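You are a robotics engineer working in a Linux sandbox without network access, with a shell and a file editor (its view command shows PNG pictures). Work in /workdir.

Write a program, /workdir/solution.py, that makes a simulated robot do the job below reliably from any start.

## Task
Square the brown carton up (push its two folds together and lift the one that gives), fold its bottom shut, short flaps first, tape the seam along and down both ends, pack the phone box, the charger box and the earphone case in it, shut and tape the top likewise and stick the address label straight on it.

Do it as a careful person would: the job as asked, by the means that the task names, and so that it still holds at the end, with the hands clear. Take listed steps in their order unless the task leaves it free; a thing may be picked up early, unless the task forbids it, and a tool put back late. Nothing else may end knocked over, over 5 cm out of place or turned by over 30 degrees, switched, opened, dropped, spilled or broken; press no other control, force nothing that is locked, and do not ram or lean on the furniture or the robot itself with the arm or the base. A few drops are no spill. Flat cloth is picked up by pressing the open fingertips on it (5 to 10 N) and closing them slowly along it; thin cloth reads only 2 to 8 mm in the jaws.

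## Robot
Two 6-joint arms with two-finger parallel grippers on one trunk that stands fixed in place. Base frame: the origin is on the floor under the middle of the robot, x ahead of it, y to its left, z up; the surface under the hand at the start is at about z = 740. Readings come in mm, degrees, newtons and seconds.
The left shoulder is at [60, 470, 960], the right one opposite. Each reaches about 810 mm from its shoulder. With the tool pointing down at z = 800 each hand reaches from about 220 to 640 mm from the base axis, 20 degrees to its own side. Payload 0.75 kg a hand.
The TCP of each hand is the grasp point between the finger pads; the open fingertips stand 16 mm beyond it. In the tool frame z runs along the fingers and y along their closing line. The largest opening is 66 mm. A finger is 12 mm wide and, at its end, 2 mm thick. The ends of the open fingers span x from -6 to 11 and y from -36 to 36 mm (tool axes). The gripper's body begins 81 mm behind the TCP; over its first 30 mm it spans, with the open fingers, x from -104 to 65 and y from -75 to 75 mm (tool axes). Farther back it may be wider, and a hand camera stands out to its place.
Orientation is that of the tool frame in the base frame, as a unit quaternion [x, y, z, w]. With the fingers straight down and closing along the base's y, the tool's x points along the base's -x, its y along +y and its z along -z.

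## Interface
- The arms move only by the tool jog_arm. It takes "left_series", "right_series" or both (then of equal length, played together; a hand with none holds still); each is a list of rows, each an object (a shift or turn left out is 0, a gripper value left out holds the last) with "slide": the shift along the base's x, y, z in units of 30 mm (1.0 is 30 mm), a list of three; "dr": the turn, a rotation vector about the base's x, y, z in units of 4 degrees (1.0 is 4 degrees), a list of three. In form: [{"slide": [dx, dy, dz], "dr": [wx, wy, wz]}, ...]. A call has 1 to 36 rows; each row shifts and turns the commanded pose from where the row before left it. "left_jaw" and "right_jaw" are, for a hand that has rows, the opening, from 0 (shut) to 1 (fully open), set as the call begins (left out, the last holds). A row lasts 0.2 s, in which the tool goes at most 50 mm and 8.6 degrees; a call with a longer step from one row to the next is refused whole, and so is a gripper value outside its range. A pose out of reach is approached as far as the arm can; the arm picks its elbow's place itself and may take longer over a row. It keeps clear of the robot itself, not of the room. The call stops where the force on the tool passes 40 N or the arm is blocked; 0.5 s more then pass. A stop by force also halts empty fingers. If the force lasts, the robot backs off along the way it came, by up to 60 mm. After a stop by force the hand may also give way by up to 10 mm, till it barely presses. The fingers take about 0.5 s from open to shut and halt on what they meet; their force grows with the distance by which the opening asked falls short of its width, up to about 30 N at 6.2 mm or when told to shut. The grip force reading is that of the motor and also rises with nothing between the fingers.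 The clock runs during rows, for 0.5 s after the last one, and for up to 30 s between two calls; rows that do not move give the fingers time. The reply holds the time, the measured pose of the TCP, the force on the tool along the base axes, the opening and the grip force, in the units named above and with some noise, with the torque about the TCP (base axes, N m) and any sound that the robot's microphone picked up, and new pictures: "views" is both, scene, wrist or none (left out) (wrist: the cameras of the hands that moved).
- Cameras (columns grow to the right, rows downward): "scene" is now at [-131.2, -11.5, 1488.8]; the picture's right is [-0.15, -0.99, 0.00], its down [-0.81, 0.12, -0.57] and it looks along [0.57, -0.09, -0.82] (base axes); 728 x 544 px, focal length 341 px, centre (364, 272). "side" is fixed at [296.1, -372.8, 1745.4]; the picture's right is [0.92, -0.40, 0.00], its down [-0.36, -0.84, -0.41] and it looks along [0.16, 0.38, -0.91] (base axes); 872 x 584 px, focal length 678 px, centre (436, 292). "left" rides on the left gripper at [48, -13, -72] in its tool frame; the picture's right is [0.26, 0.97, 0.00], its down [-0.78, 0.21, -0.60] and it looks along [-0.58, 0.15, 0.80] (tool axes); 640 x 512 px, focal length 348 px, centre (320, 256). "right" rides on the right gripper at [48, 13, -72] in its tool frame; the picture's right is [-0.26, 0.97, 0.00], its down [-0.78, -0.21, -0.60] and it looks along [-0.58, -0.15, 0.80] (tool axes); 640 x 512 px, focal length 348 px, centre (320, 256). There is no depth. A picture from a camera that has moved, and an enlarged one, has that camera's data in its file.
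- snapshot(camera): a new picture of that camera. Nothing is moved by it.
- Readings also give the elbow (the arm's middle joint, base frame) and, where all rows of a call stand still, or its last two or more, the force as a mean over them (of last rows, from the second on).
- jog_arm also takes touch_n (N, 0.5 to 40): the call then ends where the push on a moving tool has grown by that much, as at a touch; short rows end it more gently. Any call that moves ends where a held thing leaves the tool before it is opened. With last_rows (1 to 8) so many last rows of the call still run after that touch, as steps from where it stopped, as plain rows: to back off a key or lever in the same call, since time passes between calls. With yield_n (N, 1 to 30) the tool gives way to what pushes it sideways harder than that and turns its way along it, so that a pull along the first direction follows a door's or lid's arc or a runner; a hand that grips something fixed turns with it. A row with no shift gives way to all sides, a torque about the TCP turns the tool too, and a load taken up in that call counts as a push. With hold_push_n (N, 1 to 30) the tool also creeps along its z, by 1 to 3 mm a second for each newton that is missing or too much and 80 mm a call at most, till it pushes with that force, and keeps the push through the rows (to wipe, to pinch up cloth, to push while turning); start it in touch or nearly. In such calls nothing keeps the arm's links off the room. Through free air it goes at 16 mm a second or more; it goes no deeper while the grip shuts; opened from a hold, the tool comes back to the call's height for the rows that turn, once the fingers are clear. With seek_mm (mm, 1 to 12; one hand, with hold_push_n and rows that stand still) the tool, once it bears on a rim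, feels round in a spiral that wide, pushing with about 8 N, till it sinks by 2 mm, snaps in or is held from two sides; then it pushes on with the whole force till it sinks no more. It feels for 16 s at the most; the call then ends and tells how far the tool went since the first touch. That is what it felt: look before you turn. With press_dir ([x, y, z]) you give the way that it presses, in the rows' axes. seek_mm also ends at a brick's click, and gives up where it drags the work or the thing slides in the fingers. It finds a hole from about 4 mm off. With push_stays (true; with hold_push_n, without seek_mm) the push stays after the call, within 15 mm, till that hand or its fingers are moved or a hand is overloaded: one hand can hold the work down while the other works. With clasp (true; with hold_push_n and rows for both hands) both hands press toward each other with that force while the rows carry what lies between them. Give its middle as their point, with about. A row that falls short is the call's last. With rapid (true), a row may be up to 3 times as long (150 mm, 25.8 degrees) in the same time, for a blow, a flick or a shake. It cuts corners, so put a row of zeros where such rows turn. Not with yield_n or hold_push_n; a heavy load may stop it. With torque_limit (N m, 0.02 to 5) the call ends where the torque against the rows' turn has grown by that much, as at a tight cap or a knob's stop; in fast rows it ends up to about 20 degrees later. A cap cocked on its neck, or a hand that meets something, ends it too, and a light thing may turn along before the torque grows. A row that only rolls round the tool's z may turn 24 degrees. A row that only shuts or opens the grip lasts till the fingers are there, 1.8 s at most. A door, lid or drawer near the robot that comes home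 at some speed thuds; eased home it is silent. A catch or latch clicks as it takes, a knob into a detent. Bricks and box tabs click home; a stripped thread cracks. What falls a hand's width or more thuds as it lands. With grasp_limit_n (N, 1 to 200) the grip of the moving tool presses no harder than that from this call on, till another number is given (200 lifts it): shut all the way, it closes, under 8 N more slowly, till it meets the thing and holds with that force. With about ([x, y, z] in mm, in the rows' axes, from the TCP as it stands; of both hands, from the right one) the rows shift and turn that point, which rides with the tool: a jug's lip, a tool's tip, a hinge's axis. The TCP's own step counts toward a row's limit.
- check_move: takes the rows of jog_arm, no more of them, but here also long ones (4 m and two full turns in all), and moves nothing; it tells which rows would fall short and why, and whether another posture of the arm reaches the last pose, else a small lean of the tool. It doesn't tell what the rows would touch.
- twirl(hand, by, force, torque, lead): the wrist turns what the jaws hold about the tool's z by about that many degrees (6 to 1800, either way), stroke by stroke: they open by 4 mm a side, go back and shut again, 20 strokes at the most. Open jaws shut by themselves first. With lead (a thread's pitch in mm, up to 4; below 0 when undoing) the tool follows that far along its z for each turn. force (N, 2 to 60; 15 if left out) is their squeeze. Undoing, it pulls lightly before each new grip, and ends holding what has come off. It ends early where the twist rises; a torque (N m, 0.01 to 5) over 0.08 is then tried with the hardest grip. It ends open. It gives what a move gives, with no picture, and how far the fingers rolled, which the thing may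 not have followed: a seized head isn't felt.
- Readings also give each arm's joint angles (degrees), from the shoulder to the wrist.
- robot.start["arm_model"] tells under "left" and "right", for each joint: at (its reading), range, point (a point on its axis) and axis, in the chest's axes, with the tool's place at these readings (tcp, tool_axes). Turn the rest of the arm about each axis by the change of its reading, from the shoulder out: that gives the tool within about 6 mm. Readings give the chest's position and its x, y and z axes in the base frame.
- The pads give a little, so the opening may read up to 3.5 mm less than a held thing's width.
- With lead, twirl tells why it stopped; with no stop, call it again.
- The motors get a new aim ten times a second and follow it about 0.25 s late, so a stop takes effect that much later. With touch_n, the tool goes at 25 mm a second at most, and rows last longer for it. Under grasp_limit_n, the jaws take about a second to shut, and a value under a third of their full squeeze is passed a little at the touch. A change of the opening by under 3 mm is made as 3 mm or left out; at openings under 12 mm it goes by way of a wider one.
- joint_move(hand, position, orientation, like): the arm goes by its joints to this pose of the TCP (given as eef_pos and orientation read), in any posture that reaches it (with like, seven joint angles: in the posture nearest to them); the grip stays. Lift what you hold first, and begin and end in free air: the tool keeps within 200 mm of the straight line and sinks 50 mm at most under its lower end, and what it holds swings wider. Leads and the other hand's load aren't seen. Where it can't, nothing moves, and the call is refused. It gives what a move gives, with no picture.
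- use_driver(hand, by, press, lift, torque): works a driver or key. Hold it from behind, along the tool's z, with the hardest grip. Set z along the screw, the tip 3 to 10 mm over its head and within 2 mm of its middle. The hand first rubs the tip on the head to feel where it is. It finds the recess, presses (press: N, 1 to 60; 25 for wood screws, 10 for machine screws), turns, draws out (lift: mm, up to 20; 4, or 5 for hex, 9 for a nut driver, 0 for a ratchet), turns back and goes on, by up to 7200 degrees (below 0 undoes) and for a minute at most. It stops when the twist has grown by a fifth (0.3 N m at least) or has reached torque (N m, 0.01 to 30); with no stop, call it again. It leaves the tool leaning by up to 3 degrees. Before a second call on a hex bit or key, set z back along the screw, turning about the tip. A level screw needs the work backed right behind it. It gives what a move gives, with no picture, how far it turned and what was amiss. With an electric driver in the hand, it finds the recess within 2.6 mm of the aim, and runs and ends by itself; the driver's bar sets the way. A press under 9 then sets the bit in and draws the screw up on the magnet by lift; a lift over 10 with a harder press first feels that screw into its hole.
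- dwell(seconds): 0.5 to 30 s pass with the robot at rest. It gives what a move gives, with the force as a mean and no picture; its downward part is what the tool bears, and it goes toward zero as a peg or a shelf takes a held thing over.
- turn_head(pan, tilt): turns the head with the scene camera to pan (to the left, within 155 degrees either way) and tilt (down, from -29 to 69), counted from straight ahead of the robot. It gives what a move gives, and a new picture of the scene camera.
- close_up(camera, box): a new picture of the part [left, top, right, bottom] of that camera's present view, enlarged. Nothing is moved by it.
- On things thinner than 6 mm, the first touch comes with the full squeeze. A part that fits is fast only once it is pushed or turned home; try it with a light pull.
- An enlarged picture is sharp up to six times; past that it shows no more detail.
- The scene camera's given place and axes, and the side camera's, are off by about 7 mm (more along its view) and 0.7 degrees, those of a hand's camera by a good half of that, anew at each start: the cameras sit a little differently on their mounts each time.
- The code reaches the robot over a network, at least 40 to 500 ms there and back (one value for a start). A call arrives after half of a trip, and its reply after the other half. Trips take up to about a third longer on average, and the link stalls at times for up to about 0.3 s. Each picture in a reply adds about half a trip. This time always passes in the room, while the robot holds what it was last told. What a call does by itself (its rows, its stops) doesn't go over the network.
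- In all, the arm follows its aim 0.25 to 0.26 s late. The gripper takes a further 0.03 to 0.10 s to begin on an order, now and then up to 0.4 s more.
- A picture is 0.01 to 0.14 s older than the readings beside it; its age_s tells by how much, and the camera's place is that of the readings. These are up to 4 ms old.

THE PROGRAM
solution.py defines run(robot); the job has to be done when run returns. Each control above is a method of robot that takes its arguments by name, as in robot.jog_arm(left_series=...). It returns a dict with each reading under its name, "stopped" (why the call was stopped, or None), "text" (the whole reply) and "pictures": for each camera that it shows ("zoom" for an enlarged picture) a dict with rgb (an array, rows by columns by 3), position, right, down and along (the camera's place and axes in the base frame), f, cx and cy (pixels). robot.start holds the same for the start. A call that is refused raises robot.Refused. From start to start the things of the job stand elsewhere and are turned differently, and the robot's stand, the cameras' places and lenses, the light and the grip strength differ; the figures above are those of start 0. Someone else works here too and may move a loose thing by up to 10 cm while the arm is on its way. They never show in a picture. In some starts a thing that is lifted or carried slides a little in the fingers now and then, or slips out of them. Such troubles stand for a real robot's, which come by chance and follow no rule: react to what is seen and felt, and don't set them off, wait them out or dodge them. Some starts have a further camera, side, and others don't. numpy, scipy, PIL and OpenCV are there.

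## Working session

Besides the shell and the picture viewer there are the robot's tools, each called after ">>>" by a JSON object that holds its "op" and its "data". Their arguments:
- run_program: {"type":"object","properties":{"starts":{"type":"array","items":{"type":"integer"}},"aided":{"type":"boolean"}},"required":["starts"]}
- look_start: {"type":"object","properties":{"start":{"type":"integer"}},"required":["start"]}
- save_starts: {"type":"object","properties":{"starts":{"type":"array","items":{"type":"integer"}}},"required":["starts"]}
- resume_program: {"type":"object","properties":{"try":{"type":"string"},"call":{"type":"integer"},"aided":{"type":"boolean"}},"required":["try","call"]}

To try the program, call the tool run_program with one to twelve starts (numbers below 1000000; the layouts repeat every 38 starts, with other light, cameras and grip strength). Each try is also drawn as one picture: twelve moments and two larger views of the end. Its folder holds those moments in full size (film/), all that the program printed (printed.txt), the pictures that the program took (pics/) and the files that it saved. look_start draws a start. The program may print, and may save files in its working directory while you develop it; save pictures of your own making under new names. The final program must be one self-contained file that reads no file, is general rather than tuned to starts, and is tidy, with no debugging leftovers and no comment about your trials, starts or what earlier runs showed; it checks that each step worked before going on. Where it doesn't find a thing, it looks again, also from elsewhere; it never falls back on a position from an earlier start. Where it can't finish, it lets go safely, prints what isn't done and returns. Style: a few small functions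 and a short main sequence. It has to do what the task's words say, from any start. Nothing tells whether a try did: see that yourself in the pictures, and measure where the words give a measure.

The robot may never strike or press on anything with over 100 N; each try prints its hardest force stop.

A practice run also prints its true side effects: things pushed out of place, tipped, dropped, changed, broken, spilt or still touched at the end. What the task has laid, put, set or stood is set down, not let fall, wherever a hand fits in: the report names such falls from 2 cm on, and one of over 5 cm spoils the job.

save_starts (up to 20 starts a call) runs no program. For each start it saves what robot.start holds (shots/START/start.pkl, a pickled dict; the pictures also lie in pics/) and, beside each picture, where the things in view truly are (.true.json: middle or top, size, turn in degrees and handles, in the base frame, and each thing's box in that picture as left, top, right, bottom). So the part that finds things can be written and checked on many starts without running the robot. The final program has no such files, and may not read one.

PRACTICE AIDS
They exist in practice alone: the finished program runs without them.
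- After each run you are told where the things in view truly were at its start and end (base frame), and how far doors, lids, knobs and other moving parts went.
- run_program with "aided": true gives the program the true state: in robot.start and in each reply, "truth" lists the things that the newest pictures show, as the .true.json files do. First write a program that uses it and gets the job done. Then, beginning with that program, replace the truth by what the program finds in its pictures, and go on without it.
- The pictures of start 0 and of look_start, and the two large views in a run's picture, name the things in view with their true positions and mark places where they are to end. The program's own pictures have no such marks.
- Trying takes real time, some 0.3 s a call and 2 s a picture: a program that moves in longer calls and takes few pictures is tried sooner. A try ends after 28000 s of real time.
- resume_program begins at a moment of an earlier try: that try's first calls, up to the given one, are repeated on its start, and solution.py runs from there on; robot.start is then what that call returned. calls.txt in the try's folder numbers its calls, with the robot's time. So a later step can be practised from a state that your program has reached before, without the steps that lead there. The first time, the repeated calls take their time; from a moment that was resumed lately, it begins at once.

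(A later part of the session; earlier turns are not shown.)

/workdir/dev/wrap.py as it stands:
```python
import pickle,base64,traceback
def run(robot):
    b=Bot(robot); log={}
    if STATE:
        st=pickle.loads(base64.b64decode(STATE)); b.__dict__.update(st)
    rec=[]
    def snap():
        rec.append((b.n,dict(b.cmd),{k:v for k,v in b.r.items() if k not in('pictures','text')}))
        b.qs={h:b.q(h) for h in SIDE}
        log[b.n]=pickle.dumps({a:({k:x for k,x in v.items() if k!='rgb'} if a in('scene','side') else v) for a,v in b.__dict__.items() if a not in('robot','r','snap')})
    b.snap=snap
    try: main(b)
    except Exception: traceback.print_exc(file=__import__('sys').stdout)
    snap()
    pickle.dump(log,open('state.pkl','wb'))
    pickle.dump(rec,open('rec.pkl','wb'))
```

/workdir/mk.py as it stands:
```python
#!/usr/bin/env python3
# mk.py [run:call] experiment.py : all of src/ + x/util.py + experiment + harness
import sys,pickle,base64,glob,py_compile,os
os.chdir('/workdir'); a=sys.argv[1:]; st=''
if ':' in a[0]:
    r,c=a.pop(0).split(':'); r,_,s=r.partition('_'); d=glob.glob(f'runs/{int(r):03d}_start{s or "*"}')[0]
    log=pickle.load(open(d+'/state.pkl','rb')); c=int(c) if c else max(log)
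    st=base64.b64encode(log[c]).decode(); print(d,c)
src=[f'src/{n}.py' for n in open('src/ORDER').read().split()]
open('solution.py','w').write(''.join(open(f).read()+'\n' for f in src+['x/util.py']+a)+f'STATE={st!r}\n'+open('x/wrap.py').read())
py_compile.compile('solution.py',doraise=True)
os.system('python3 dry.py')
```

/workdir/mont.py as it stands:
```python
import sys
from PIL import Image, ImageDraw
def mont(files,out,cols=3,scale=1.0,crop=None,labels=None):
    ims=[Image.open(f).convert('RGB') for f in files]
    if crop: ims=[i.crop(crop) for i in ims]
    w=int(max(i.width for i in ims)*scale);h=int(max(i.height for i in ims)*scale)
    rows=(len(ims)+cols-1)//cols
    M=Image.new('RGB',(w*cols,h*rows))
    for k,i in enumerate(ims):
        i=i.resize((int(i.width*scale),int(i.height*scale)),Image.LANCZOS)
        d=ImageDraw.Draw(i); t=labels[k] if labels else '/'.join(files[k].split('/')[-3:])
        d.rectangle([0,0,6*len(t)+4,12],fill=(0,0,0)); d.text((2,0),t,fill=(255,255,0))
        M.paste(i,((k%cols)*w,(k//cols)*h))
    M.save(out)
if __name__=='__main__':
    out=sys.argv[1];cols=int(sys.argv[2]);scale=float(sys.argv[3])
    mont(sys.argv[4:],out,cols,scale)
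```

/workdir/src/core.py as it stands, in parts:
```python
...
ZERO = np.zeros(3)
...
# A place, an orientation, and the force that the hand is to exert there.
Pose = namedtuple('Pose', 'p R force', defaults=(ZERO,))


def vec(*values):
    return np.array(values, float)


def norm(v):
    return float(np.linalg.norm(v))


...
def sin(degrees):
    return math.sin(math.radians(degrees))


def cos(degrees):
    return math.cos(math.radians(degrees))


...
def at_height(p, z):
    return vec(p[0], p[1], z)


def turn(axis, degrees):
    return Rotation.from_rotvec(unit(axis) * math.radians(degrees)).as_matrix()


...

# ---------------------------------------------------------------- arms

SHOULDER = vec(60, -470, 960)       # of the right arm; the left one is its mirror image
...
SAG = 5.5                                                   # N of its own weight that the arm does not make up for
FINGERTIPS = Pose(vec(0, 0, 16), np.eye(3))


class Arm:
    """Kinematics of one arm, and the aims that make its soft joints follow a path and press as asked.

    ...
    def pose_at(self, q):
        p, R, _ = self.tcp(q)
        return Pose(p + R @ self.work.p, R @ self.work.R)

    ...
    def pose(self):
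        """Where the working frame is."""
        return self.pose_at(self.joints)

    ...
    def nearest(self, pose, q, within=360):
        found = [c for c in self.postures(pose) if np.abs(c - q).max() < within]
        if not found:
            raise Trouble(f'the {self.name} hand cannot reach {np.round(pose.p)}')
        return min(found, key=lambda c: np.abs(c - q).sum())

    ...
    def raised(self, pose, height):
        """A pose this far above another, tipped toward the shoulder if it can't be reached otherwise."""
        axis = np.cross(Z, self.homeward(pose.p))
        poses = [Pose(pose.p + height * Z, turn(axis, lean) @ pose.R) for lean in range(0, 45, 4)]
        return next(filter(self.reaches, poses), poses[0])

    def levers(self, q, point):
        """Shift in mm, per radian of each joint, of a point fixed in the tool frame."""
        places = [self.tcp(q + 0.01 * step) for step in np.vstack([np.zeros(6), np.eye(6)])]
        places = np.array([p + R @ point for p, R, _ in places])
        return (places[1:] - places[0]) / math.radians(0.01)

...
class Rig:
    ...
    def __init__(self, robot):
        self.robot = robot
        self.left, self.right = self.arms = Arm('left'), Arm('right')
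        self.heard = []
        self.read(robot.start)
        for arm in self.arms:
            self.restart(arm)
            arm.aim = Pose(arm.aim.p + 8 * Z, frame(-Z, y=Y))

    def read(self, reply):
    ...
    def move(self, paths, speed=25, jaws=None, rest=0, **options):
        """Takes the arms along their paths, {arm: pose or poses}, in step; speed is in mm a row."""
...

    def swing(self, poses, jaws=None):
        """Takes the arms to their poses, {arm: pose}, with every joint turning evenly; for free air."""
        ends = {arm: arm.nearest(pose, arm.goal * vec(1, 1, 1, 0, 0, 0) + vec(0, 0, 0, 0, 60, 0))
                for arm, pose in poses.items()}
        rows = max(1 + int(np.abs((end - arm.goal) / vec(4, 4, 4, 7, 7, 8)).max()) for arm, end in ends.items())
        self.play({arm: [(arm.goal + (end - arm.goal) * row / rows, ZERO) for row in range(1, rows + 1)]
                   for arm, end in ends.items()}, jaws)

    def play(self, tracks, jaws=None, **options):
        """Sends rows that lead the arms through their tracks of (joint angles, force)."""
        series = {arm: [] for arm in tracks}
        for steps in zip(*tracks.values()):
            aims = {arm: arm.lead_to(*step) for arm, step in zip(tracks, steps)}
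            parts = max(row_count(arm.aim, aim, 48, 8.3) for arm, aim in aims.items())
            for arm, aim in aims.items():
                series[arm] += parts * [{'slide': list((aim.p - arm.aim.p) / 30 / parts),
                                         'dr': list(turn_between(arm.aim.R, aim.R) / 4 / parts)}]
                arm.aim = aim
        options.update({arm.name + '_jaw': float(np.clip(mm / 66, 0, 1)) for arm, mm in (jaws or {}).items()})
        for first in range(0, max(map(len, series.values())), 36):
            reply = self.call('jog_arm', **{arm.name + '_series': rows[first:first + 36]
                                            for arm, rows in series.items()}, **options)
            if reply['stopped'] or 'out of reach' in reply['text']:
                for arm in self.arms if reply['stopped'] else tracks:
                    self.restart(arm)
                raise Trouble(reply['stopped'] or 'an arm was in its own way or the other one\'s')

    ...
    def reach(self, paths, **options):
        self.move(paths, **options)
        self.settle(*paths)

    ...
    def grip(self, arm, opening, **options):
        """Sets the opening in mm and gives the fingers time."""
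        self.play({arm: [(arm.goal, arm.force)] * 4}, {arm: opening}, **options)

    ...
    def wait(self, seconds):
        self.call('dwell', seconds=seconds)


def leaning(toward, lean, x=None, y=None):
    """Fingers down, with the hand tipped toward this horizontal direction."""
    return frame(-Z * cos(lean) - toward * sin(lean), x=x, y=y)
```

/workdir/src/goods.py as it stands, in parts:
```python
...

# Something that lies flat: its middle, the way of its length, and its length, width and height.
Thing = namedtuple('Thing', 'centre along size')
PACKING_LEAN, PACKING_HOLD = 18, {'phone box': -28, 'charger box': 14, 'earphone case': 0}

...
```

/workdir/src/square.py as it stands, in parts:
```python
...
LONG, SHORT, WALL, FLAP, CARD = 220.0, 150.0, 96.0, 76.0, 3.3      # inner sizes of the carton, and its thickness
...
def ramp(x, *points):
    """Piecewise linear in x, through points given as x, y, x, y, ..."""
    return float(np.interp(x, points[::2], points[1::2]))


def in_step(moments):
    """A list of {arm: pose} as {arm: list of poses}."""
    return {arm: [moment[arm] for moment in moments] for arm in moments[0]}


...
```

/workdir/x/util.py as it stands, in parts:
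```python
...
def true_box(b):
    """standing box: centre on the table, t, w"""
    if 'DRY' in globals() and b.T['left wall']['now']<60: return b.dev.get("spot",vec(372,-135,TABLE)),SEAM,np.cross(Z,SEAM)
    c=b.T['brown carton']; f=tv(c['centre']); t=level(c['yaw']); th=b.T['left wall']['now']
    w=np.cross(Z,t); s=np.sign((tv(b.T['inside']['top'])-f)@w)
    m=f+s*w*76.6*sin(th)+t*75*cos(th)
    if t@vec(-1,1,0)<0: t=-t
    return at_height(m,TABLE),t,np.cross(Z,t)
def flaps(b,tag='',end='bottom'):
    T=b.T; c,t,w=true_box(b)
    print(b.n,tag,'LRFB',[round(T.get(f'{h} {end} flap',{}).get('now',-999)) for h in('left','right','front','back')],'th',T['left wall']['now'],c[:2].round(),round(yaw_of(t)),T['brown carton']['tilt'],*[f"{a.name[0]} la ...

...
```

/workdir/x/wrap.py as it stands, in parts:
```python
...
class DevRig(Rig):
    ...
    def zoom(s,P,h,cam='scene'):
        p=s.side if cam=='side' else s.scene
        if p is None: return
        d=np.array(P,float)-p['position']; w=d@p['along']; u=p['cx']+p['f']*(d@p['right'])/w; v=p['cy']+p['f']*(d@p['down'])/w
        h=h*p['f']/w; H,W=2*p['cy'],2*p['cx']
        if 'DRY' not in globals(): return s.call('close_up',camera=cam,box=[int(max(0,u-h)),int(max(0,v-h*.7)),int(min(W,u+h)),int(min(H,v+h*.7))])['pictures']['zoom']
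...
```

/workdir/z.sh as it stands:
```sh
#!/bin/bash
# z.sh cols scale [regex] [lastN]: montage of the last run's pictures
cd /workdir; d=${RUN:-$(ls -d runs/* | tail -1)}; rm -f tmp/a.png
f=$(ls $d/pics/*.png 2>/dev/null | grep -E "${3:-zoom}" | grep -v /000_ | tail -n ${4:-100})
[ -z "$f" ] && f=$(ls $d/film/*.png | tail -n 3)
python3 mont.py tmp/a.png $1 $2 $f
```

>>> {"op": "resume_program", "data": {"try": "075_start25", "call": 58, "aided": true}}

```text
start 25: the program ran to its end; ended at 344 s after 35 calls; force stops 0; side effects: none; picture: runs/077_start25/film.png
truly, at the start (base frame, mm): brown carton middle [430.0, -145.0, 742.0], turned -90.0 degrees; phone box middle [320.0, 80.0, 757.0], turned -88.0 degrees; brown carton inside top [388.0, -145.0, 818.0], turned -90.0 degrees; charger box middle [396.0, 152.0, 757.0], turned 4.0 degrees; earphone case middle [604.0, -40.0, 752.0], turned -114.0 degrees; address label middle [585.0, 80.0, 815.0], turned -90.0 degrees; brown carton back wall middle [430.0, -295.0, 751.0], turned to 178.0 degrees (shut 90.0, open 0.0); brown carton back top flap middle [516.0, -295.0, 751.0], turned to 0.0 degrees (shut 90.0, open 0.0); brown carton back bottom flap middle [344.0, -295.0, 751.0], turned to 0.0 degrees (shut 90.0, open 0.0); brown carton front top flap middle [516.0, -145.0, 742.0], turned to 0.0 degrees (shut 90.0, open 0.0); brown carton left wall middle [430.0, -110.0, 748.0], turned to 2.0 degrees (shut 90.0, open 0.0); brown carton left top flap middle [512.0, -110.0, 748.0], turned to 0.0 degrees (shut 90.0, open 0.0); brown carton front bottom flap middle [344.0, -145.0, 742.0], turned to 0.0 degrees (shut 90.0, open 0.0); brown carton left bottom flap middle [348.0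, -110.0, 748.0], turned to 0.0 degrees (shut 90.0, open 0.0); blue tape gun middle [464.0, -543.0, 769.0], turned 5.0 degrees; yellow test lead middle [325.0, 336.0, 743.0]
truly, at the end (base frame, mm): brown carton middle [438.0, -71.0, 864.0], turned 144.0 degrees; phone box middle [314.0, 147.0, 757.0], turned -88.0 degrees; brown carton inside top [392.0, -133.0, 906.0], turned 144.0 degrees; charger box middle [396.0, 152.0, 757.0], turned 4.0 degrees; earphone case middle [604.0, -40.0, 752.0], turned -114.0 degrees; address label middle [585.0, 80.0, 815.0], turned -90.0 degrees; brown carton front bottom flap middle [438.0, -71.0, 950.0], turned to -1.3 degrees (shut 90.0, open 0.0); brown carton left bottom flap middle [456.0, -167.0, 946.0], turned to 1.4 degrees (shut 90.0, open 0.0); brown carton right bottom flap middle [281.0, -43.0, 945.0], turned to 15.7 degrees (shut 90.0, open 0.0); brown carton back bottom flap middle [293.0, -134.0, 950.0], turned to -7.4 degrees (shut 90.0, open 0.0); brown carton left wall middle [456.0, -167.0, 864.0], turned to 57.9 degrees (shut 90.0, open 0.0); brown carton right wall middle [277.0, -34.0, 864.0], turned to 57.9 degrees (shut 90.0, open 0.0); brown carton back wall middle [296.0, -130.0, 864.0], turned to 122.1 degrees (shut 90.0, open 0.0); brown carton left top flap middle [456.0, -167.0, 782.0], turned to 0.0 degrees (shut 90.0, open 0.0); brown carton front top flap middle [437.0, -72.0, 778.0], turned to 1.5 degrees (shut 90.0, open 0.0); brown carton right top flap middle [278.0, -34.0, 782.0], turned to 1.0 degrees (shut 90.0, open 0.0)
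truly, parts that move: brown carton back wall turns from 90 (shut) to 0 (open) degrees: 178 at the start, 96.7 to 178 on the way, 122.1 at the end; brown carton back top flap turns from 90 (shut) to 0 (open) degrees: 0 at the start, -0.9 to 0.8 on the way, 0.8 at the end; brown carton back bottom flap turns from 90 (shut) to 0 (open) degrees: 0 at the start, -16.5 to 0 on the way, -7.4 at the end; brown carton front top flap turns from 90 (shut) to 0 (open) degrees: 0 at the start, -4 to 2 on the way, 1.5 at the end; brown carton left wall turns from 90 (shut) to 0 (open) degrees: 2 at the start, 2 to 83.3 on the way, 57.9 at the end; brown carton left top flap turns from 90 (shut) to 0 (open) degrees: 0 at the start, 0 to 0 on the way, 0 at the end; brown carton front bottom flap turns from 90 (shut) to 0 (open) degrees: 0 at the start, -12.1 to 3.7 on the way, -1.3 at the end; brown carton left bottom flap turns from 90 (shut) to 0 (open) degrees: 0 at the start, -1.4 to 12.2 on the way, 1.4 at the end
66 held LRFB [0, 0, 0, -10] th 81.5 [ 374. -106.] 144 102 l lag[ 1.  1. -2.] F12 r lag[-1.  2. -2.] F11
67 30 LRFB [0, 9, 0, -8] th 47.3 [ 400. -146.] 143 104 l lag[-0. -0. -4.] F16 r lag[ 4.  0. -2.] F9
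68 60 LRFB [0, 6, 0, -8] th 22.2 [ 401. -181.] 144 104 l lag[ 2. -0. -5.] F16 r lag[ 6. -1. -1.] F8
69 90 LRFB [0, 4, 0, -7] th 27.4 [ 401. -171.] 144 105 l lag[ 1.  3. -1.] F17 r lag[ 3.  0. -2.] F6
70 130 LRFB [0, 3, 0, -7] th 31.2 [ 401. -165.] 144 105 l lag[ 4.  2. -6.] F12 r lag[ 2.  0. -1.] F6
76 free LRFB [0, 1, 0, -5] th 54.8 [ 387. -149.] 143 90 l lag[-4.  0.  2.] F10 r lag[ 2.  0. -3.] F9
83 held LRFB [-1, 14, -12, -6] th 60.6 [ 373. -123.] 142 85 l lag[-1.  4. -6.] F11 r lag[-0.  1. -1.] F12
84 30 LRFB [6, 14, -12, -6] th 57.4 [ 371. -119.] 142 85 l lag[-1.  4. -6.] F10 r lag[ 7. -1. -3.] F16
85 60 LRFB [12, 14, -12, -9] th 42.9 [ 368. -100.] 142 85 l lag[-1.  5. -6.] F7 r lag[11. -1. -4.] F15
86 90 LRFB [6, 13, -4, -10] th 34.2 [363. -93.] 144 76 l lag[-2.  5. -4.] F4 r lag[ 5.  1. -4.] F6
87 130 LRFB [3, 13, -4, -10] th 33.6 [362. -93.] 144 76 l lag[-2.  5. -4.] F3 r lag[-0. -1. -0.] F11
93 free LRFB [1, 16, -1, -7] th 57.9 [ 368. -100.] 144 90 l lag[ 1. -1. -0.] F14 r lag[ 1. -1.  4.] F11
```

```bash
cd /workdir; for r in 031 038 039; do echo == $r; sed -n '/^def main/,/^STATE/p' runs/${r}_*/solution.py | grep -v ^STATE | cut -c1-200| head -14; done; RUN=runs/031_start25 ./z.sh 3 0.5
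```

```text
== 031
def main(b):
    V=A(420,-130,900)
    c=A(b.T['inside']['top']); c[2]=908; u=rot(Z,b.T['brown carton']['yaw'])@X
    def Q(h,a,o=0,r=60):
        s=SIDE[h]; R=frame(s*u-Z*(0.8+a/300),x=s*u+Z); n=s*u
        return tipto(c-n*110+(Z*cosd(a)+n*sind(a))*r+(Z*sind(a)-n*cosd(a))*(6+o),R)
    b.move(left=[Q('left',0,50,60),Q('left',0,50,60),Q('left',0,20)],right=[((460,-330,1080),None),Q('right',0,50,110),Q('right',0,20)],lj=1,rj=1)
    b.move(**{h:[Q(h,a) for a in range(0,31,5)] for h in SIDE},v=15); b.carton('30'); b.show()
    b.move(**{h:[Q(h,a) for a in range(35,61,5)] for h in SIDE},v=15); b.carton('60'); b.show()
    for s,top in ((65,90),(30,115),(30,135)):
        b.move(**{h:[Q(h,a) for a in range(s,top+1,5)] for h in SIDE},v=15); b.carton(str(top)); b.show(); b.zoom(V,250)
        b.move(**{h:[Q(h,a) for a in range(top,24,-15)] for h in SIDE},v=25); b.carton('rel')
    b.zoom(V,250);b.zoom(V,250,'side')

== 038
def main(b):
    V=A(420,-130,900)
    c,t,w=box(b); c[2]=908
    def Q(h,a,o=0,r=60,lean=48,roll=False):
        n=SIDE[h]*t; z=-n*sind(lean)-Z*cosd(lean); R=frame(z,x=-X) if roll else frame(z,x=-Z)
        return tipto(c+n*110+(Z*cosd(a)-n*sind(a))*r+(Z*sind(a)+n*cosd(a))*(6+o),R)
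    f=lambda tag:print(b.n,tag,[b.T[h+' bottom flap']['now'] for h in SIDE],b.T['left wall']['now'],b.T['inside']['top'],b.T['inside']['yaw'],*[f"{b.F(h)}{b.pos(h)-b.cmd[h][0]}" for h in SIDE])
    def sweep(L,**k): b.move(**{h:[Q(h,a,r=r,**k) for a,r in L] for h in SIDE},v=15)
    f('pre'); print(b.R('left'),b.R('right'))
    for a in range(0,41,8): sweep([(a,60-a/7)]); f(a); b.zoom(V,220,'side')

== 039
def main(b):
    V=A(420,-130,900)
    c,t,w=box(b); c[2]=908
    def Q(h,a,o=0,r=60,lean=48,roll=False,err=0):
        n=SIDE[h]*t; z=-n*sind(lean)-Z*cosd(lean); R=frame(z,x=-X) if roll else frame(z,x=Z)
        return tipto(c+n*110+(Z*cosd(a)-n*sind(a))*r+(Z*sind(a)+n*cosd(a))*(6+o)+X*SIDE[h]*err,rot(Z,-err)@R)
    f=lambda tag:print(b.n,tag,[b.T[h+' bottom flap']['now'] for h in SIDE],b.T['left wall']['now'],b.T['inside']['top'],b.T['inside']['yaw'],*[f"{b.F(h)}{b.pos(h)-b.cmd[h][0]}" for h in SIDE])
    def sweep(L,**k): b.move(**{h:[Q(h,a,r=r,**k) for a,r in L] for h in SIDE},v=15)
    b.move(left=[Q('left',0,50,60),Q('left',0,50,60),Q('left',0,20)],right=[((430,-330,1060),None),Q('right',0,50,110),Q('right',0,20)],lj=1,rj=1)
    for a in (8,16,24,32,50): sweep([(a,60-a/7)],err=6); f(a)
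    sweep([(a,60-a/7) for a in range(55,126,5)]); f('125'); b.zoom(V,250)
    for dw in (0,1,2):
        for i in range(dw): b.call('dwell',seconds=30)
        f('held'); sweep([(a,45) for a in (110,90,70,50,30)]); f('rel')
```

View /workdir/tmp/a.png

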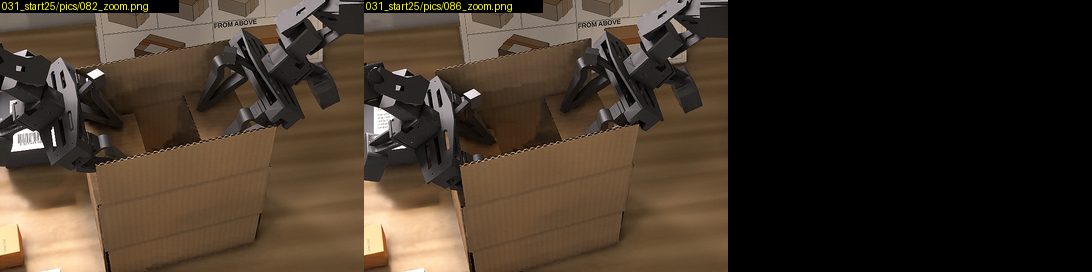

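```bash
cd /workdir
cat > src/flaps.py <<'E'
# ---------------------------------------------------------------- flaps

# A standing carton: the middle of its upper rim, at the height of the long flaps' hinges, and the way of its seam.
Box = namedtuple('Box', 'top along')


def short_hinge(box, outward):
    return box.top + outward * (LONG + CARD) / 2 - 4 * Z


def on_flap(hinge, outward, angle, radius, R, gap=0.0):
    """Fingertips on the outside of a flap that is folded in by angle."""
    normal = Z * sin(angle) + outward * cos(angle)
    clear = CARD / 2 + 6 * abs(R[:, 0] @ normal) + gap
    return Pose(hinge + (Z * cos(angle) - outward * sin(angle)) * radius + normal * clear, R)


def start_short_flap(rig, box, outward):
    """Pinches a short flap and bends it in. Pushing at it would only skew the tube, till a bent flap braces it."""
    hand, near = rig.right, np.cross(Z, box.along)

    def pinching(angle, radius=48):
        tilt = turn(np.cross(outward, Z), angle)
        return Pose(short_hinge(box, outward) - near * 33 + tilt @ Z * radius, tilt @ leaning(near, 25, x=near))

    rig.swing({hand: pinching(0, 115)}, jaws={hand: 60})
    rig.reach({hand: pinching(0)}, speed=15)
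    rig.grip(hand, 0); flaps(rig,'pinched',END)
    for a in (30,50,60,70):
        rig.move({hand: [pinching(a-10),pinching(a)]}, speed=15); flaps(rig,a,END)
    rig.zoom(box.top,200)
    rig.move({hand: [pinching(50), pinching(32)]}, speed=15)
    rig.grip(hand, 30)
    rig.move({hand: [pinching(32, 100), pinching(15, 125)]}); flaps(rig,'free',END)


def fold_short_flaps(rig, box):
    """Folds both short flaps in at once, and creases them past level so that they stay down."""
    def hands(angle, gap=0.0):
        poses = {}
        for arm in rig.arms:
            outward = box.along * arm.side
            R = leaning(outward, ramp(angle, 90, 24 if arm is rig.left else 14, 135, 14), x=box.along)
            poses[arm] = on_flap(short_hinge(box, outward), outward, angle, ramp(angle, 60, 55, 130, 32), R, gap)
        return poses

    clear = {arm: arm.raised(pose, 45) for arm, pose in hands(0, 15).items()}
    rig.swing(clear, jaws={rig.left: 66, rig.right: 66})
    rig.reach(hands(0, 15)); flaps(rig,'ready',END)
    for a in (45,65,90,115,135):
        rig.move(in_step([hands(a-10),hands(a)]), speed=12); flaps(rig,a,END)
    rig.zoom(box.top,200)
    rig.wait(30); flaps(rig,'dwelt',END)
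    rig.move(in_step([hands(110), hands(70), clear]), speed=15); flaps(rig,'free',END)
E
cat > x/f1.py <<'E'
END='bottom'
def main(b):
    for s in (1,-1):
        c,t,w=true_box(b); start_short_flap(b,Box(at_height(c,912),t),s*t)
    c,t,w=true_box(b); fold_short_flaps(b,Box(at_height(c,912),t))
E
./mk.py 75:58 x/f1.py
```

```text
dry right: [ 27.   9.  54. -84.  45. -46.] .. [ 64.  34. 101.  81.  97.  85.] left: [ 42.  16.  58. -15.  55.  25.] .. [72. 41. 93. 24. 69. 39.]
runs/075_start25 58
```

>>> {"op": "resume_program", "data": {"try": "075_start25", "call": 58, "aided": true}}

```text
start 25: the program ran to its end; ended at 255 s after 39 calls; force stops 0; side effects: none; picture: runs/078_start25/film.png
truly, at the start (base frame, mm): brown carton middle [430.0, -145.0, 742.0], turned -90.0 degrees; phone box middle [320.0, 80.0, 757.0], turned -88.0 degrees; brown carton inside top [388.0, -145.0, 818.0], turned -90.0 degrees; charger box middle [396.0, 152.0, 757.0], turned 4.0 degrees; earphone case middle [604.0, -40.0, 752.0], turned -114.0 degrees; address label middle [585.0, 80.0, 815.0], turned -90.0 degrees; brown carton back wall middle [430.0, -295.0, 751.0], turned to 178.0 degrees (shut 90.0, open 0.0); brown carton back top flap middle [516.0, -295.0, 751.0], turned to 0.0 degrees (shut 90.0, open 0.0); brown carton back bottom flap middle [344.0, -295.0, 751.0], turned to 0.0 degrees (shut 90.0, open 0.0); brown carton front top flap middle [516.0, -145.0, 742.0], turned to 0.0 degrees (shut 90.0, open 0.0); brown carton left wall middle [430.0, -110.0, 748.0], turned to 2.0 degrees (shut 90.0, open 0.0); brown carton left top flap middle [512.0, -110.0, 748.0], turned to 0.0 degrees (shut 90.0, open 0.0); brown carton front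 bottom flap middle [344.0, -145.0, 742.0], turned to 0.0 degrees (shut 90.0, open 0.0); brown carton left bottom flap middle [348.0, -110.0, 748.0], turned to 0.0 degrees (shut 90.0, open 0.0); blue tape gun middle [464.0, -543.0, 769.0], turned 5.0 degrees; yellow test lead middle [325.0, 336.0, 743.0]
truly, at the end (base frame, mm): brown carton middle [378.0, -85.0, 864.0], turned 175.0 degrees; phone box middle [314.0, 147.0, 757.0], turned -88.0 degrees; brown carton inside top [372.0, -161.0, 906.0], turned 175.0 degrees; charger box middle [396.0, 152.0, 757.0], turned 4.0 degrees; earphone case middle [604.0, -40.0, 752.0], turned -114.0 degrees; address label middle [585.0, 80.0, 815.0], turned -90.0 degrees; brown carton left bottom flap middle [445.0, -167.0, 919.0], turned to 73.6 degrees (shut 90.0, open 0.0); brown carton front bottom flap middle [378.0, -84.0, 950.0], turned to -1.4 degrees (shut 90.0, open 0.0); brown carton right bottom flap middle [291.0, -155.0, 928.0], turned to 58.5 degrees (shut 90.0, open 0.0); brown carton left wall middle [482.0, -170.0, 864.0], turned to 89.0 degrees (shut 90.0, open 0.0); brown carton back bottom flap middle [362.0, -243.0, 950.0], turned to -8.6 degrees (shut 90.0, open 0.0); brown carton right wall middle [259.0, -152.0, 864.0], turned to 89.0 degrees (shut 90.0, open 0.0); brown carton back wall middle [363.0, -238.0, 864.0], turned to 91.0 degrees (shut 90.0, open 0.0); brown carton left top flap middle [482.0, -170.0, 781.0], turned to 0.0 degrees (shut 90.0, open 0.0); brown carton right top flap middle [259.0, -152.0, 781.0], turned to -0.0 degrees (shut 90.0, open 0.0); brown carton front top flap middle [378.0, -85.0, 778.0], turned to 0.8 degrees (shut 90.0, open 0.0)
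truly, parts that move: brown carton back wall turns from 90 (shut) to 0 (open) degrees: 178 at the start, 91 to 178 on the way, 91 at the end; brown carton back top flap turns from 90 (shut) to 0 (open) degrees: 0 at the start, -19.7 to 0 on the way, -5.1 at the end; brown carton back bottom flap turns from 90 (shut) to 0 (open) degrees: 0 at the start, -23.3 to 0 on the way, -8.6 at the end; brown carton front top flap turns from 90 (shut) to 0 (open) degrees: 0 at the start, 0 to 9.5 on the way, 0.8 at the end; brown carton left wall turns from 90 (shut) to 0 (open) degrees: 2 at the start, 2 to 89 on the way, 89 at the end; brown carton left top flap turns from 90 (shut) to 0 (open) degrees: 0 at the start, 0 to 0 on the way, 0 at the end; brown carton front bottom flap turns from 90 (shut) to 0 (open) degrees: 0 at the start, -10.8 to 0.3 on the way, -1.4 at the end; brown carton left bottom flap turns from 90 (shut) to 0 (open) degrees: 0 at the start, 0 to 122.5 on the way, 73.6 at the end
62 pinched LRFB [0, -1, 0, -4] th 86.3 [ 384. -109.] 146 90 l lag[ 2.  0. -6.] F2 r lag[-1.  0.  2.] F4
63 30 LRFB [0, 27, 0, -4] th 86.2 [ 387. -109.] 146 91 l lag[ 2.  0. -6.] F2 r lag[ 3.  1. -1.] F5
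64 50 LRFB [0, 47, 0, -4] th 86.1 [ 388. -109.] 146 91 l lag[ 2.  0. -6.] F2 r lag[ 3.  1. -1.] F4
65 60 LRFB [0, 57, 0, -4] th 86.1 [ 386. -107.] 145 92 l lag[ 1.  0. -6.] F2 r lag[ 2.  2. -1.] F4
66 70 LRFB [0, 63, 0, -20] th 82.7 [ 398. -100.] 148 94 l lag[ 1.  0. -6.] F2 r lag[ 11.   5. -13.] F10
70 free LRFB [0, 31, 0, -9] th 84.1 [ 383. -103.] 150 90 l lag[ 1.  0. -6.] F3 r lag[-4.  1. -0.] F6
76 pinched LRFB [1, 31, 0, -9] th 87.9 [ 382. -113.] 154 90 l lag[ 1. -0. -6.] F2 r lag[-0. -0. -2.] F9
77 30 LRFB [28, 31, 0, -9] th 87.3 [ 383. -111.] 154 89 l lag[ 1. -0. -7.] F1 r lag[-0.  2. -5.] F13
78 50 LRFB [48, 31, 0, -9] th 87.0 [ 387. -113.] 154 89 l lag[ 1. -0. -7.] F1 r lag[ 0.  3. -3.] F2
79 60 LRFB [57, 31, -1, -9] th 86.6 [ 387. -111.] 155 89 l lag[ 1. -0. -7.] F1 r lag[-2.  4. -5.] F6
80 70 LRFB [58, 40, -3, -9] th 85.9 [381. -99.] 157 90 l lag[ 1. -0. -7.] F1 r lag[-14.  15. -26.] F24
84 free LRFB [30, 32, -1, -9] th 88.3 [ 383. -118.] 152 90 l lag[ 1. -0. -7.] F1 r lag[-2.  1.  1.] F11
89 ready LRFB [30, 32, 0, -9] th 84.3 [ 348. -149.] 174 90 l lag[ 1. -2. -4.] F4 r lag[-1.  1. -1.] F22
90 45 LRFB [36, 45, -3, -9] th 81.7 [ 358. -159.] 173 90 l lag[-2. -3. -4.] F18 r lag[ 3. -5. -5.] F17
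91 65 LRFB [48, 59, -7, -12] th 80.7 [ 358. -161.] 174 90 l lag[ -2.  -5. -10.] F13 r lag[  4.  -7. -12.] F16
92 90 LRFB [70, 70, -11, -11] th 84.0 [ 363. -159.] 174 90 l lag[  6.  -2. -19.] F11 r lag[  0.  -4. -14.] F19
93 115 LRFB [94, 95, -1, -9] th 87.4 [ 367. -153.] 174 90 l lag[ 16.   3. -11.] F14 r lag[-5.  3. -8.] F16
94 135 LRFB [115, 98, 0, -9] th 87.7 [ 368. -150.] 174 90 l lag[ 18.   3. -16.] F13 r lag[-11.   9.  -7.] F14
96 dwelt LRFB [122, 98, 0, -9] th 87.8 [ 368. -150.] 174 90 l lag[ 18.   3. -16.] F9 r lag[-9.  9. -6.] F8
97 free LRFB [74, 58, -1, -9] th 89.0 [ 370. -161.] 175 90 l lag[-1. -1.  4.] F17 r lag[-4. -0. -3.] F14
```

```bash
cd /workdir
python3 - <<'E'
s=open('src/core.py').read()
s=s.replace("""Pose = namedtuple('Pose', 'p R force', defaults=(ZERO,))
""","""Pose = namedtuple('Pose', 'p R force', defaults=(ZERO,))
# A block on the table: the middle of its base, the way of its length, and its length, width and height.
Thing = namedtuple('Thing', 'centre along size')
""")
s=s.replace("""# ---------------------------------------------------------------- arms
""","""def distances(points, thing):
    \"\"\"How far points are from a thing.\"\"\"
    local = (points - thing.centre) @ np.c_[thing.along, np.cross(Z, thing.along), Z]
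    beyond = np.c_[np.abs(local[:, :2]) - np.divide(thing.size[:2], 2), local[:, 2] - thing.size[2]]
    return np.linalg.norm(np.maximum(beyond, 0), axis=1) + np.minimum(beyond.max(1), 0)


# ---------------------------------------------------------------- arms
""")
s=s.replace("""FINGERTIPS = Pose(vec(0, 0, 16), np.eye(3))
""","""FINGERTIPS = Pose(vec(0, 0, 16), np.eye(3))
# Balls that make up a hand without its fingers: x, y, z in the tool frame, and radius.
HAND_BALLS = np.array([(0, -60, -96, 16), (0, 60, -96, 16), (0, -25, -100, 22), (0, 25, -100, 22), (46, 0, -78, 22),
                       (-55, 0, -102, 22), (-102, 0, -112, 26), (0, 0, -145, 36), (0, 0, -200, 34)], float)
""")
s=s.replace("""    def levers(self""","""    def clearance(self, pose, things, opening):
        \"\"\"The least room between the hand, at this pose and with its fingers that far apart, and things.\"\"\"
        fingers = [(0, side * (opening / 2 + 0.1 * back), 16 - back, 3 + 0.17 * back) for side in (-1, 1) for back in (2, 25, 55)]
        balls = np.vstack([HAND_BALLS, fingers])
        R = pose.R @ self.work.R.T
        points = pose.p + (balls[:, :3] - self.work.p) @ R.T
        return min([(distances(points, thing) - balls[:, 3]).min() for thing in things], default=math.inf)

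    def levers(self""")
old=s[s.index("    def swing(self"):s.index("    def play(self")]
new='''    def route(self, arm, pose, opening):
        """Joint angles, a row apart, on the lowest way to a pose that keeps the hand off the obstacles."""
        def room(q):
            return arm.clearance(arm.pose_at(q), self.obstacles, opening)

        end = arm.nearest(pose, arm.goal * vec(1, 1, 1, 0, 0, 0) + vec(0, 0, 0, 0, 60, 0))
        routes = []
        for height in (0, 40, 80, 130, 190):
            try:
                stops = [arm.goal] + [arm.nearest(arm.raised(arm.pose_at(q), height), q) for q in (arm.goal, end) if height] + [end]
            except Trouble:
                break
            route = [a + (b - a) * s for a, b in zip(stops, stops[1:])
                     for s in np.linspace(0, 1, 2 + int(np.abs((b - a) / vec(4, 4, 4, 7, 7, 8)).max()))[1:]]
            routes.append((min(map(room, route)), route))
            if routes[-1][0] > min(25, room(arm.goal) - 2, room(end) - 2):
                break
        return max(routes, key=lambda route: route[0])[1]

    def swing(self, poses, jaws=None):
        """Takes the arms through free air to their poses, {arm: pose}."""
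        routes = {arm: self.route(arm, pose, max(arm.width, (jaws or {}).get(arm, 0))) for arm, pose in poses.items()}
        rows = max(map(len, routes.values()))
        self.play({arm: [(route[min(row, len(route) - 1)], ZERO) for row in range(rows)] for arm, route in routes.items()}, jaws)

'''
s=s.replace(old,new).replace("        self.heard = []\n","        self.heard = []\n        self.obstacles = []\n")
open('src/core.py','w').write(s)
s=open('src/goods.py').read()
s=s.replace("""# Something that lies flat: its middle, the way of its length, and its length, width and height.
Thing = namedtuple('Thing', 'centre along size')
""","")
open('src/goods.py','w').write(s)
s=open('src/flaps.py').read()
s=s.replace("""; flaps(rig,'pinched',END)
    for a in (30,50,60,70):
        rig.move({hand: [pinching(a-10),pinching(a)]}, speed=15); flaps(rig,a,END)
    rig.zoom(box.top,200)
    rig.move({hand: [pinching(50), pinching(32)]}, speed=15)
""","""
    rig.move({hand: [pinching(angle) for angle in (15, 30, 45, 57, 45, 30)]}, speed=15)
""")
s=s.replace("pinching(32, 100), pinching(15, 125)","pinching(30, 100), pinching(15, 125)")
open('src/flaps.py','w').write(s)
s=open('x/util.py').read()
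s+='''def the_box(b,z=912,h=248):
    c,t,w=true_box(b); b.obstacles=[Thing(c,t,(227,157,h))]; return Box(at_height(c,z),t)
'''
open('x/util.py','w').write(s)
E
cat > x/f1.py <<'E'
END='bottom'
def main(b):
    for s in (1,-1):
        box=the_box(b); start_short_flap(b,box,s*box.along)
    fold_short_flaps(b,the_box(b))
E
./mk.py 75:58 x/f1.py
```

```text
dry right: [ 27.   9.  50. -73.  45. -41.] .. [ 64.  34. 101.  71.  99.  85.] left: [ 39.  12.  52. -15.  57.  26.] .. [72. 41. 92. 27. 84. 39.]
runs/075_start25 58
```

```bash
cd /workdir; cat dev/g.py; for r in 052 053 054 055; do echo == $r; sed -n '/^def main/,/^STATE/p' runs/${r}_*/solution.py | grep -v ^STATE | cut -c1-220| head -22; cut -c1-200 runs/${r}_*/printed.txt | head -30; done
```

```text
def gun(b,tag=''):
    t=b.T['blue tape gun']; R=b.R('right'); p=b.pos('right')
    print(f'[{b.n}]',tag,'gun',t['centre'],t['yaw'],t['tilt'],'in tool: c',R.T@(A(t['centre'])-p),'h',R.T@(A(t['handles'][0])-p),'F',b.F('right'),'T',b.r['right_wrist_torque'],'w',b.r['right_width'],b.r['right_grip_force'],'e',p-b.cmd['right'][0])
from scipy.optimize import least_squares
G_HANDLE=A(-93.8,-16.9,0); G_ROLLER=A(141.5,-50.5,0)
def true_gun(b,G0):
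    t=b.T['blue tape gun']; c=A(t['centre']); h=A(t['handles'][0])
    def res(w):
        G=Rot.from_rotvec(w).as_matrix()@G0; hz=math.hypot(G[0,0],G[1,0])
        dy=(math.degrees(math.atan2(G[1,0],G[0,0]))-t['yaw']+180)%360-180
        return np.r_[c+G@G_HANDLE-h,2*(math.degrees(math.acos(np.clip(G[2,2],-1,1)))-t['tilt']),2*hz*dy,w*10]
    G=Rot.from_rotvec(least_squares(res,np.zeros(3)).x).as_matrix()@G0
    return c+G@G_ROLLER,G
def gun_frame(t,alpha):
    """travel t, handle leaning forward by alpha from upright"""
    t=unit(t); u=-Z*cosd(alpha)-t*sind(alpha); w=np.cross(Z,t)
    return np.c_[u,np.cross(w,u),w]
def grip_from_truth(b,G0=None):
    if 'DRY' in globals() and G0 is None: return
    R=b.R('right'); p=b.pos('right')
    r,G=true_gun(b,R@b.grip[1] if G0 is None else G0)
    b.grip=(R.T@(r-p),R.T@G); return r,G
def gun_pose(b,r,G):
    R=G@b.grip[1].T; return (A(r)-R@b.grip[0],R)
def gshow(b,tag=''):
    R=b.R('right'); p=b.pos('right'); r,G=true_gun(b,R@b.grip[1])
    print(f'[{b.n}]',tag,'roller',r,'dev',r-p-R@b.grip[0],rvec(G@(R@b.grip[1]).T),'F',b.F('right'),'T',b.r['right_wrist_torque'],'e',p-b.cmd['right'][0],'w',b.r['right_width'], [l for l in b.r['text'].split('\n') if 'sound' in l or 'heard' in l] or '')
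def place_roller(b,r,G,n=3):
    """truth feedback in free air"""
    for i in range(n):
        off=b.cmd['right'][0]-b.pos('right'); dR=b.cmd['right'][1]@b.R('right').T
        grip_from_truth(b); p,R=gun_pose(b,r,G); b.go('right',p+off,dR@R,v=15,w=4)
    grip_from_truth(b)
    return b.cmd['right'][0]-b.pos('right'),b.cmd['right'][1]@b.R('right').T
def gsee(b,tag,c,t):
    r,G=true_gun(b,b.R('right')@b.grip[1]); B=np.c_[t,np.cross(Z,t),Z]
    print(b.n,tag,'r',B.T@(r-c),'axis',(B.T@G[:,2]*57.3).round(),'al',round(math.degrees(math.atan2(-G[:,0]@t,-G[2,0]))),'F',(B.T@b.F('right')).round(),'e',(B.T@(b.pos('right')-b.cmd['right'][0])).round(),'box',(B.T@(A(b.T['inside']['top'])-c))[:2].round(),b.T['front bottom flap']['now'],b.T['back bottom flap']['now'],[k for k in b.T if 'tape' in k and 'gun' not in k] or '')
def pick_gun(b):
    g=b.T['blue tape gun']; u=rot(Z,g['yaw'])@X; v=np.cross(Z,u); a=30
    R=frame(-Z*cosd(a)+u*sind(a),y=-v); P=A(g['handles'][0])+u*35-Z*3
    b.go('right',by_joints(b,'right',P-R[:,2]*120+Z*40,R),jaw=1,w=8); b.go('right',P-R[:,2]*80)
    b.reach(right=(P,R),v=15); b.by('right',(0,0,0),jaw=0,rest=5)
    grip_from_truth(b,np.c_[u,v,Z]); b.pick=b.cmd['right']
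    b.by('right',(0,0,60),v=8,rest=2); grip_from_truth(b); gshow(b,'lift')
    b.by('right',(0,30,150),v=15,rest=2); grip_from_truth(b)
== 052
def main(b):
    c,t,w=box(b); c[2]=914; c=c-t*3.5
    b.by('left',(0,0,-10))
    b.go('right',[gun_pose(b,c-t*150-Z*35,gun_frame(t,a)) for a in (-20,-35)],v=15,w=5)
    off,dR=place_roller(b,c-t*145-Z*55,gun_frame(t,-35),3); gsee(b,'front',c,t); print(b.F('left'))
    for i in range(6): b.by('right',t*10,v=5); gsee(b,i,c,t)
    b.by('right',Z*35,v=6); gsee(b,i,c,t)
    b.zoom(c-t*130-Z*40,130,'side')

125 front r [-144.7    0.5  -56. ] axis [-0. 57.  0.] al -35 F [-10. -10.  -8.] e [ -4.  -3. -30.] box [ 3. -0.] 90.3 90.3 
[-2.3  3.2 20.4]
126 0 r [-135.9   -0.6  -56.4] axis [ 0. 57. -0.] al -34 F [-15. -14.  -7.] e [ -3.  -4. -29.] box [ 3. -0.] 90.3 90.3 
127 1 r [-126.6    0.4  -55.3] axis [-0. 57.  0.] al -34 F [-13. -13.  -7.] e [ -4.  -4. -28.] box [ 3. -0.] 90.3 90.3 
128 2 r [-126.3    2.5  -56. ] axis [-1. 57. -1.] al -34 F [-14. -13.  -6.] e [-11.  -0. -27.] box [ 3. -0.] 90.3 90.3 
129 3 r [-126.3    2.8  -58.2] axis [ 0. 57. -1.] al -32 F [-16. -12.  -6.] e [-19.   3. -26.] box [ 3. -0.] 90.3 90.3 
130 4 r [-125.7    3.6  -59.1] axis [ 1. 57. -1.] al -31 F [-18. -12.  -5.] e [-25.   6. -24.] box [ 3. -0.] 90.3 90.3 
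131 5 r [-125.6    3.   -62.4] axis [ 1. 57. -2.] al -29 F [-17.  -9.  -5.] e [-31.   8. -24.] box [ 3. -0.] 90.3 90.3 
TEXT 132 heard: rip
132 5 r [-126.4    2.4  -38.5] axis [ 0. 57. -2.] al -28 F [ -8.  -2. -11.] e [-27.   5. -31.] box [ 3. -0.] 90.3 90.3 
== 053
def main(b):
    c,t,w=box(b); c[2]=914; c=c-t*3.5
    off=A(0,0,25)+w*4; dR=np.eye(3)
    def Q(d,z,al):
        p,R=gun_pose(b,c+t*d+Z*z,gun_frame(t,al)); return p+off,dR@R
    for a in ((-80,-5,-30),(-95,14,-25),(-103,20,-20),(-100,-5,-15),(-40,-8,0),(25,-8,15)): b.go('right',*Q(*a),v=8,w=3); gsee(b,a,c,t)
    b.zoom(c-t*60,150,'side')
    R=frame((-0.1,-1,-1),x=-Z); P=c-w*50-t*20
    b.by('left',(0,0,70),v=15); b.by('left',(60,130,20)); b.go('left',*tipto(P+(0,90,70),R),jaw=0)
    b.go('right',*Q(70,-8,40),v=8,w=3); gsee(b,'70',c,t)
    b.go('left',*tipto(P+Z*20,R)); b.go('left',*tipto(P-Z*25,R),v=8); print(b.F('left'))
    for a in ((110,-8,60),(125,-5,65),(110,-20,65),(95,-40,65),(85,-65,65)): b.go('right',*Q(*a),v=6,w=3); gsee(b,a,c,t)
    b.zoom(c+t*100,170)
    for a in ((85,-65,50),(85,-65,35),(85,-65,20)): b.go('right',*Q(*a),v=6,w=3); gsee(b,a,c,t)
    b.zoom(c+t*100,170)

133 (-80, -5, -30) r [-126.2    7.8  -23.6] axis [ 2. 57. -0.] al -24 F [ -8.  -4. -10.] e [-29.   7. -29.] box [ 3. -0.] 90.3 90.3 
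TEXT 134 heard: rip
134 (-95, 14, -25) r [-119.9    1.3    5.5] axis [ 3. 57.  1.] al -22 F [-5. -3. -7.] e [-16.   0. -26.] box [ 3. -0.] 90.3 90.3 
135 (-103, 20, -20) r [-107.9   -2.    14.1] axis [ 1. 57.  1.] al -19 F [-6. -8. -6.] e [ -3.  -8. -27.] box [ 3. -0.] 90.3 90.3 
TEXT 136 heard: rip
136 (-100, -5, -15) r [-98.2  -7.5  11.2] axis [ 3. 57. -0.] al -17 F [ -9. -11.   3.] e [ -6.  -7. -10.] box [ 3. -0.] 90.3 90.3 
TEXT 137 heard: rip, rip, rip
137 (-40, -8, 0) r [-44.1  -6.6  11.8] axis [ 0. 57. -1.] al -1 F [-5. -9.  6.] e [-7. -7. -2.] box [ 3. -0.] 90.3 90.3 
TEXT 138 heard: rip, rip, rip
138 (25, -8, 15) r [ 8.9 -2.5 11.9] axis [ 1. 57. -1.] al 17 F [-1. -1.  0.] e [-3. -5. -1.] box [ 3. -0.] 90.3 90.3 
TEXT 143 heard: rip
143 70 r [56.3  0.2 12.2] axis [-1. 57. -0.] al 41 F [-5. 10. -4.] e [-1. -3. -5.] box [ 3. -0.] 90.3 90.3 
TEXT 145 heard: rip
[ 9.2 -7.5 21.2]
146 (110, -8, 60) r [94.2 -1.6 12.9] axis [-1. 57.  0.] al 61 F [-8.  8. -3.] e [-3. -3. -8.] box [2. 2.] 90.3 90.3 
147 (125, -5, 65) r [115.   -0.3   8.7] axis [-1. 57. -0.] al 65 F [-8.  8. -4.] e [ -0.  -2. -10.] box [2. 2.] 90.3 90.3 
TEXT 148 heard: snap, rip
148 (110, -20, 65) r [104.8  -3.9  11.2] axis [-3. 57.  1.] al 70 F [ 9. -8. -1.] e [13. -1. -8.] box [1. 2.] 90.3 90.3 
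TEXT 149 heard: rip
149 (95, -40, 65) r [74.6 -4.9 12.7] axis [-3. 57.  2.] al 76 F [10. -9.  1.] e [ 7. -4. -5.] box [1. 2.] 90.3 90.3 
TEXT 150 heard: rip
150 (85, -65, 65) r [57.4 -1.1 12.1] axis [-2. 57.  3.] al 80 F [ 4. -2.  6.] e [ 5. -4.  6.] box [1. 2.] 90.3 90.3 
TEXT 152 heard: rip
152 (85, -65, 50) r [40.6  4.7 13.1] axis [-1. 57.  6.] al 69 F [ 8. -8.  5.] e [ 6. -5.  3.] box [1. 2.] 90.3 90.3 
TEXT 153 heard: rip
153 (85, -65, 35) r [27.8  6.  11.7] axis [-4. 57.  7.] al 55 F [ 6. -7.  8.] e [ 9. -5. 10.] box [1. 2.] 90.3 90.3 
TEXT 154 heard: rip
154 (85, -65, 20) r [18.4  7.4 12.8] axis [-5. 57.  6.] al 41 F [ 4. -4. 16.] e [ 9. -4. 27.] box [1. 2.] 90.3 90.3 
== 054
def main(b):
    c,t,w=box(b); c[2]=914; c=c-t*3.5
    off=A(0,0,25)+w*2; dR=np.eye(3)
    def Q(d,z,al):
        p,R=gun_pose(b,c+t*d+Z*z,gun_frame(t,al)); return p+off,dR@R
    for a in ((115,-16,50),(130,-10,52),(150,-10,52),(145,-30,52),(110,-35,50),(85,-40,48),(80,-75,48)): b.go('right',*Q(*a),v=6,w=3); gsee(b,a,c,t)
    b.zoom(c+t*100,170)
    for a in ((80,-75,35),(80,-75,22),(80,-75,10)): b.go('right',*Q(*a),v=6,w=3); gsee(b,a,c,t)
    b.zoom(c+t*100,170)
    for a in ((150,-75,20),(180,-60,20)): b.go('right',*Q(*a),v=10,w=3); gsee(b,a,c,t)
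    b.zoom(c+t*100,170)

TEXT 146 heard: rip
146 (115, -16, 50) r [95.8 -3.5 11.2] axis [-1. 57.  0.] al 52 F [-7.  7. -2.] e [-4. -4. -2.] box [ 3. -0.] 90.3 90.3 
147 (130, -10, 52) r [119.6  -3.3   7.4] axis [-0. 57. -1.] al 52 F [-8. 10. -4.] e [-0. -3. -8.] box [ 3. -0.] 90.3 90.3 
148 (150, -10, 52) r [139.1  -4.6   6.7] axis [-0. 57. -1.] al 52 F [-8. 10. -6.] e [-1. -4. -6.] box [ 3. -0.] 90.3 90.3 
149 (145, -30, 52) r [135.9  -3.7  -7.6] axis [-0. 57. -1.] al 52 F [-0. -0. -1.] e [ 1. -3. -2.] box [ 3. -0.] 90.3 90.3 
150 (110, -35, 50) r [127.5  -1.2 -40.9] axis [-1. 57.  0.] al 47 F [ 13. -12.  -6.] e [ 19.  -1. -23.] box [ 3. -0.] 90.3 90.3 
TEXT 151 heard: snap, rip, snap
151 (85, -40, 48) r [125.8   0.5 -43.4] axis [-1. 57. -1.] al 41 F [15. -9. -3.] e [ 33.   3. -15.] box [3. 1.] 90.3 90.3 
152 (80, -75, 48) r [121.9   4.5 -63.1] axis [ 2. 57. -2.] al 40 F [ 8. -0.  3.] e [28.  5.  2.] box [0. 1.] 90.3 90.3 
154 (80, -75, 35) r [140.3   5.2 -66.2] axis [ 1. 57.  0.] al 27 F [14. -9. -2.] e [42.  3. -5.] box [-1.  0.] 90.3 90.3 
155 (80, -75, 22) r [152.1   1.8 -51.6] axis [ 2. 57.  0.] al 11 F [12. -7.  4.] e [43. -0.  5.] box [-1.  0.] 90.3 90.3 
156 (80, -75, 10) r [156.7   1.  -33.3] axis [ 3. 57.  2.] al -5 F [ 9. -4.  6.] e [33. -4. 12.] box [-1.  2.] 90.3 90.3 
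158 (150, -75, 20) r [159.8   6.3 -61.6] axis [ 4. 57.  1.] al 14 F [-5.  9. -4.] e [-0. -0. -7.] box [-1.  2.] 90.3 90.3 
159 (180, -60, 20) r [189.4   4.7 -46.6] axis [ 3. 57.  1.] al 14 F [-6. 10. -6.] e [-0. -2. -8.] box [-1.  2.] 90.3 90.3 
== 055
def main(b):
    c,t,w=box(b); c[2]=900
    b.by('right',(0,0,110),v=15); b.by('right',(60,-330,0)); b.by('left',(0,100,60))
    b.zoom(c+t*110,110); b.zoom(c-t*110,110,'side')
```

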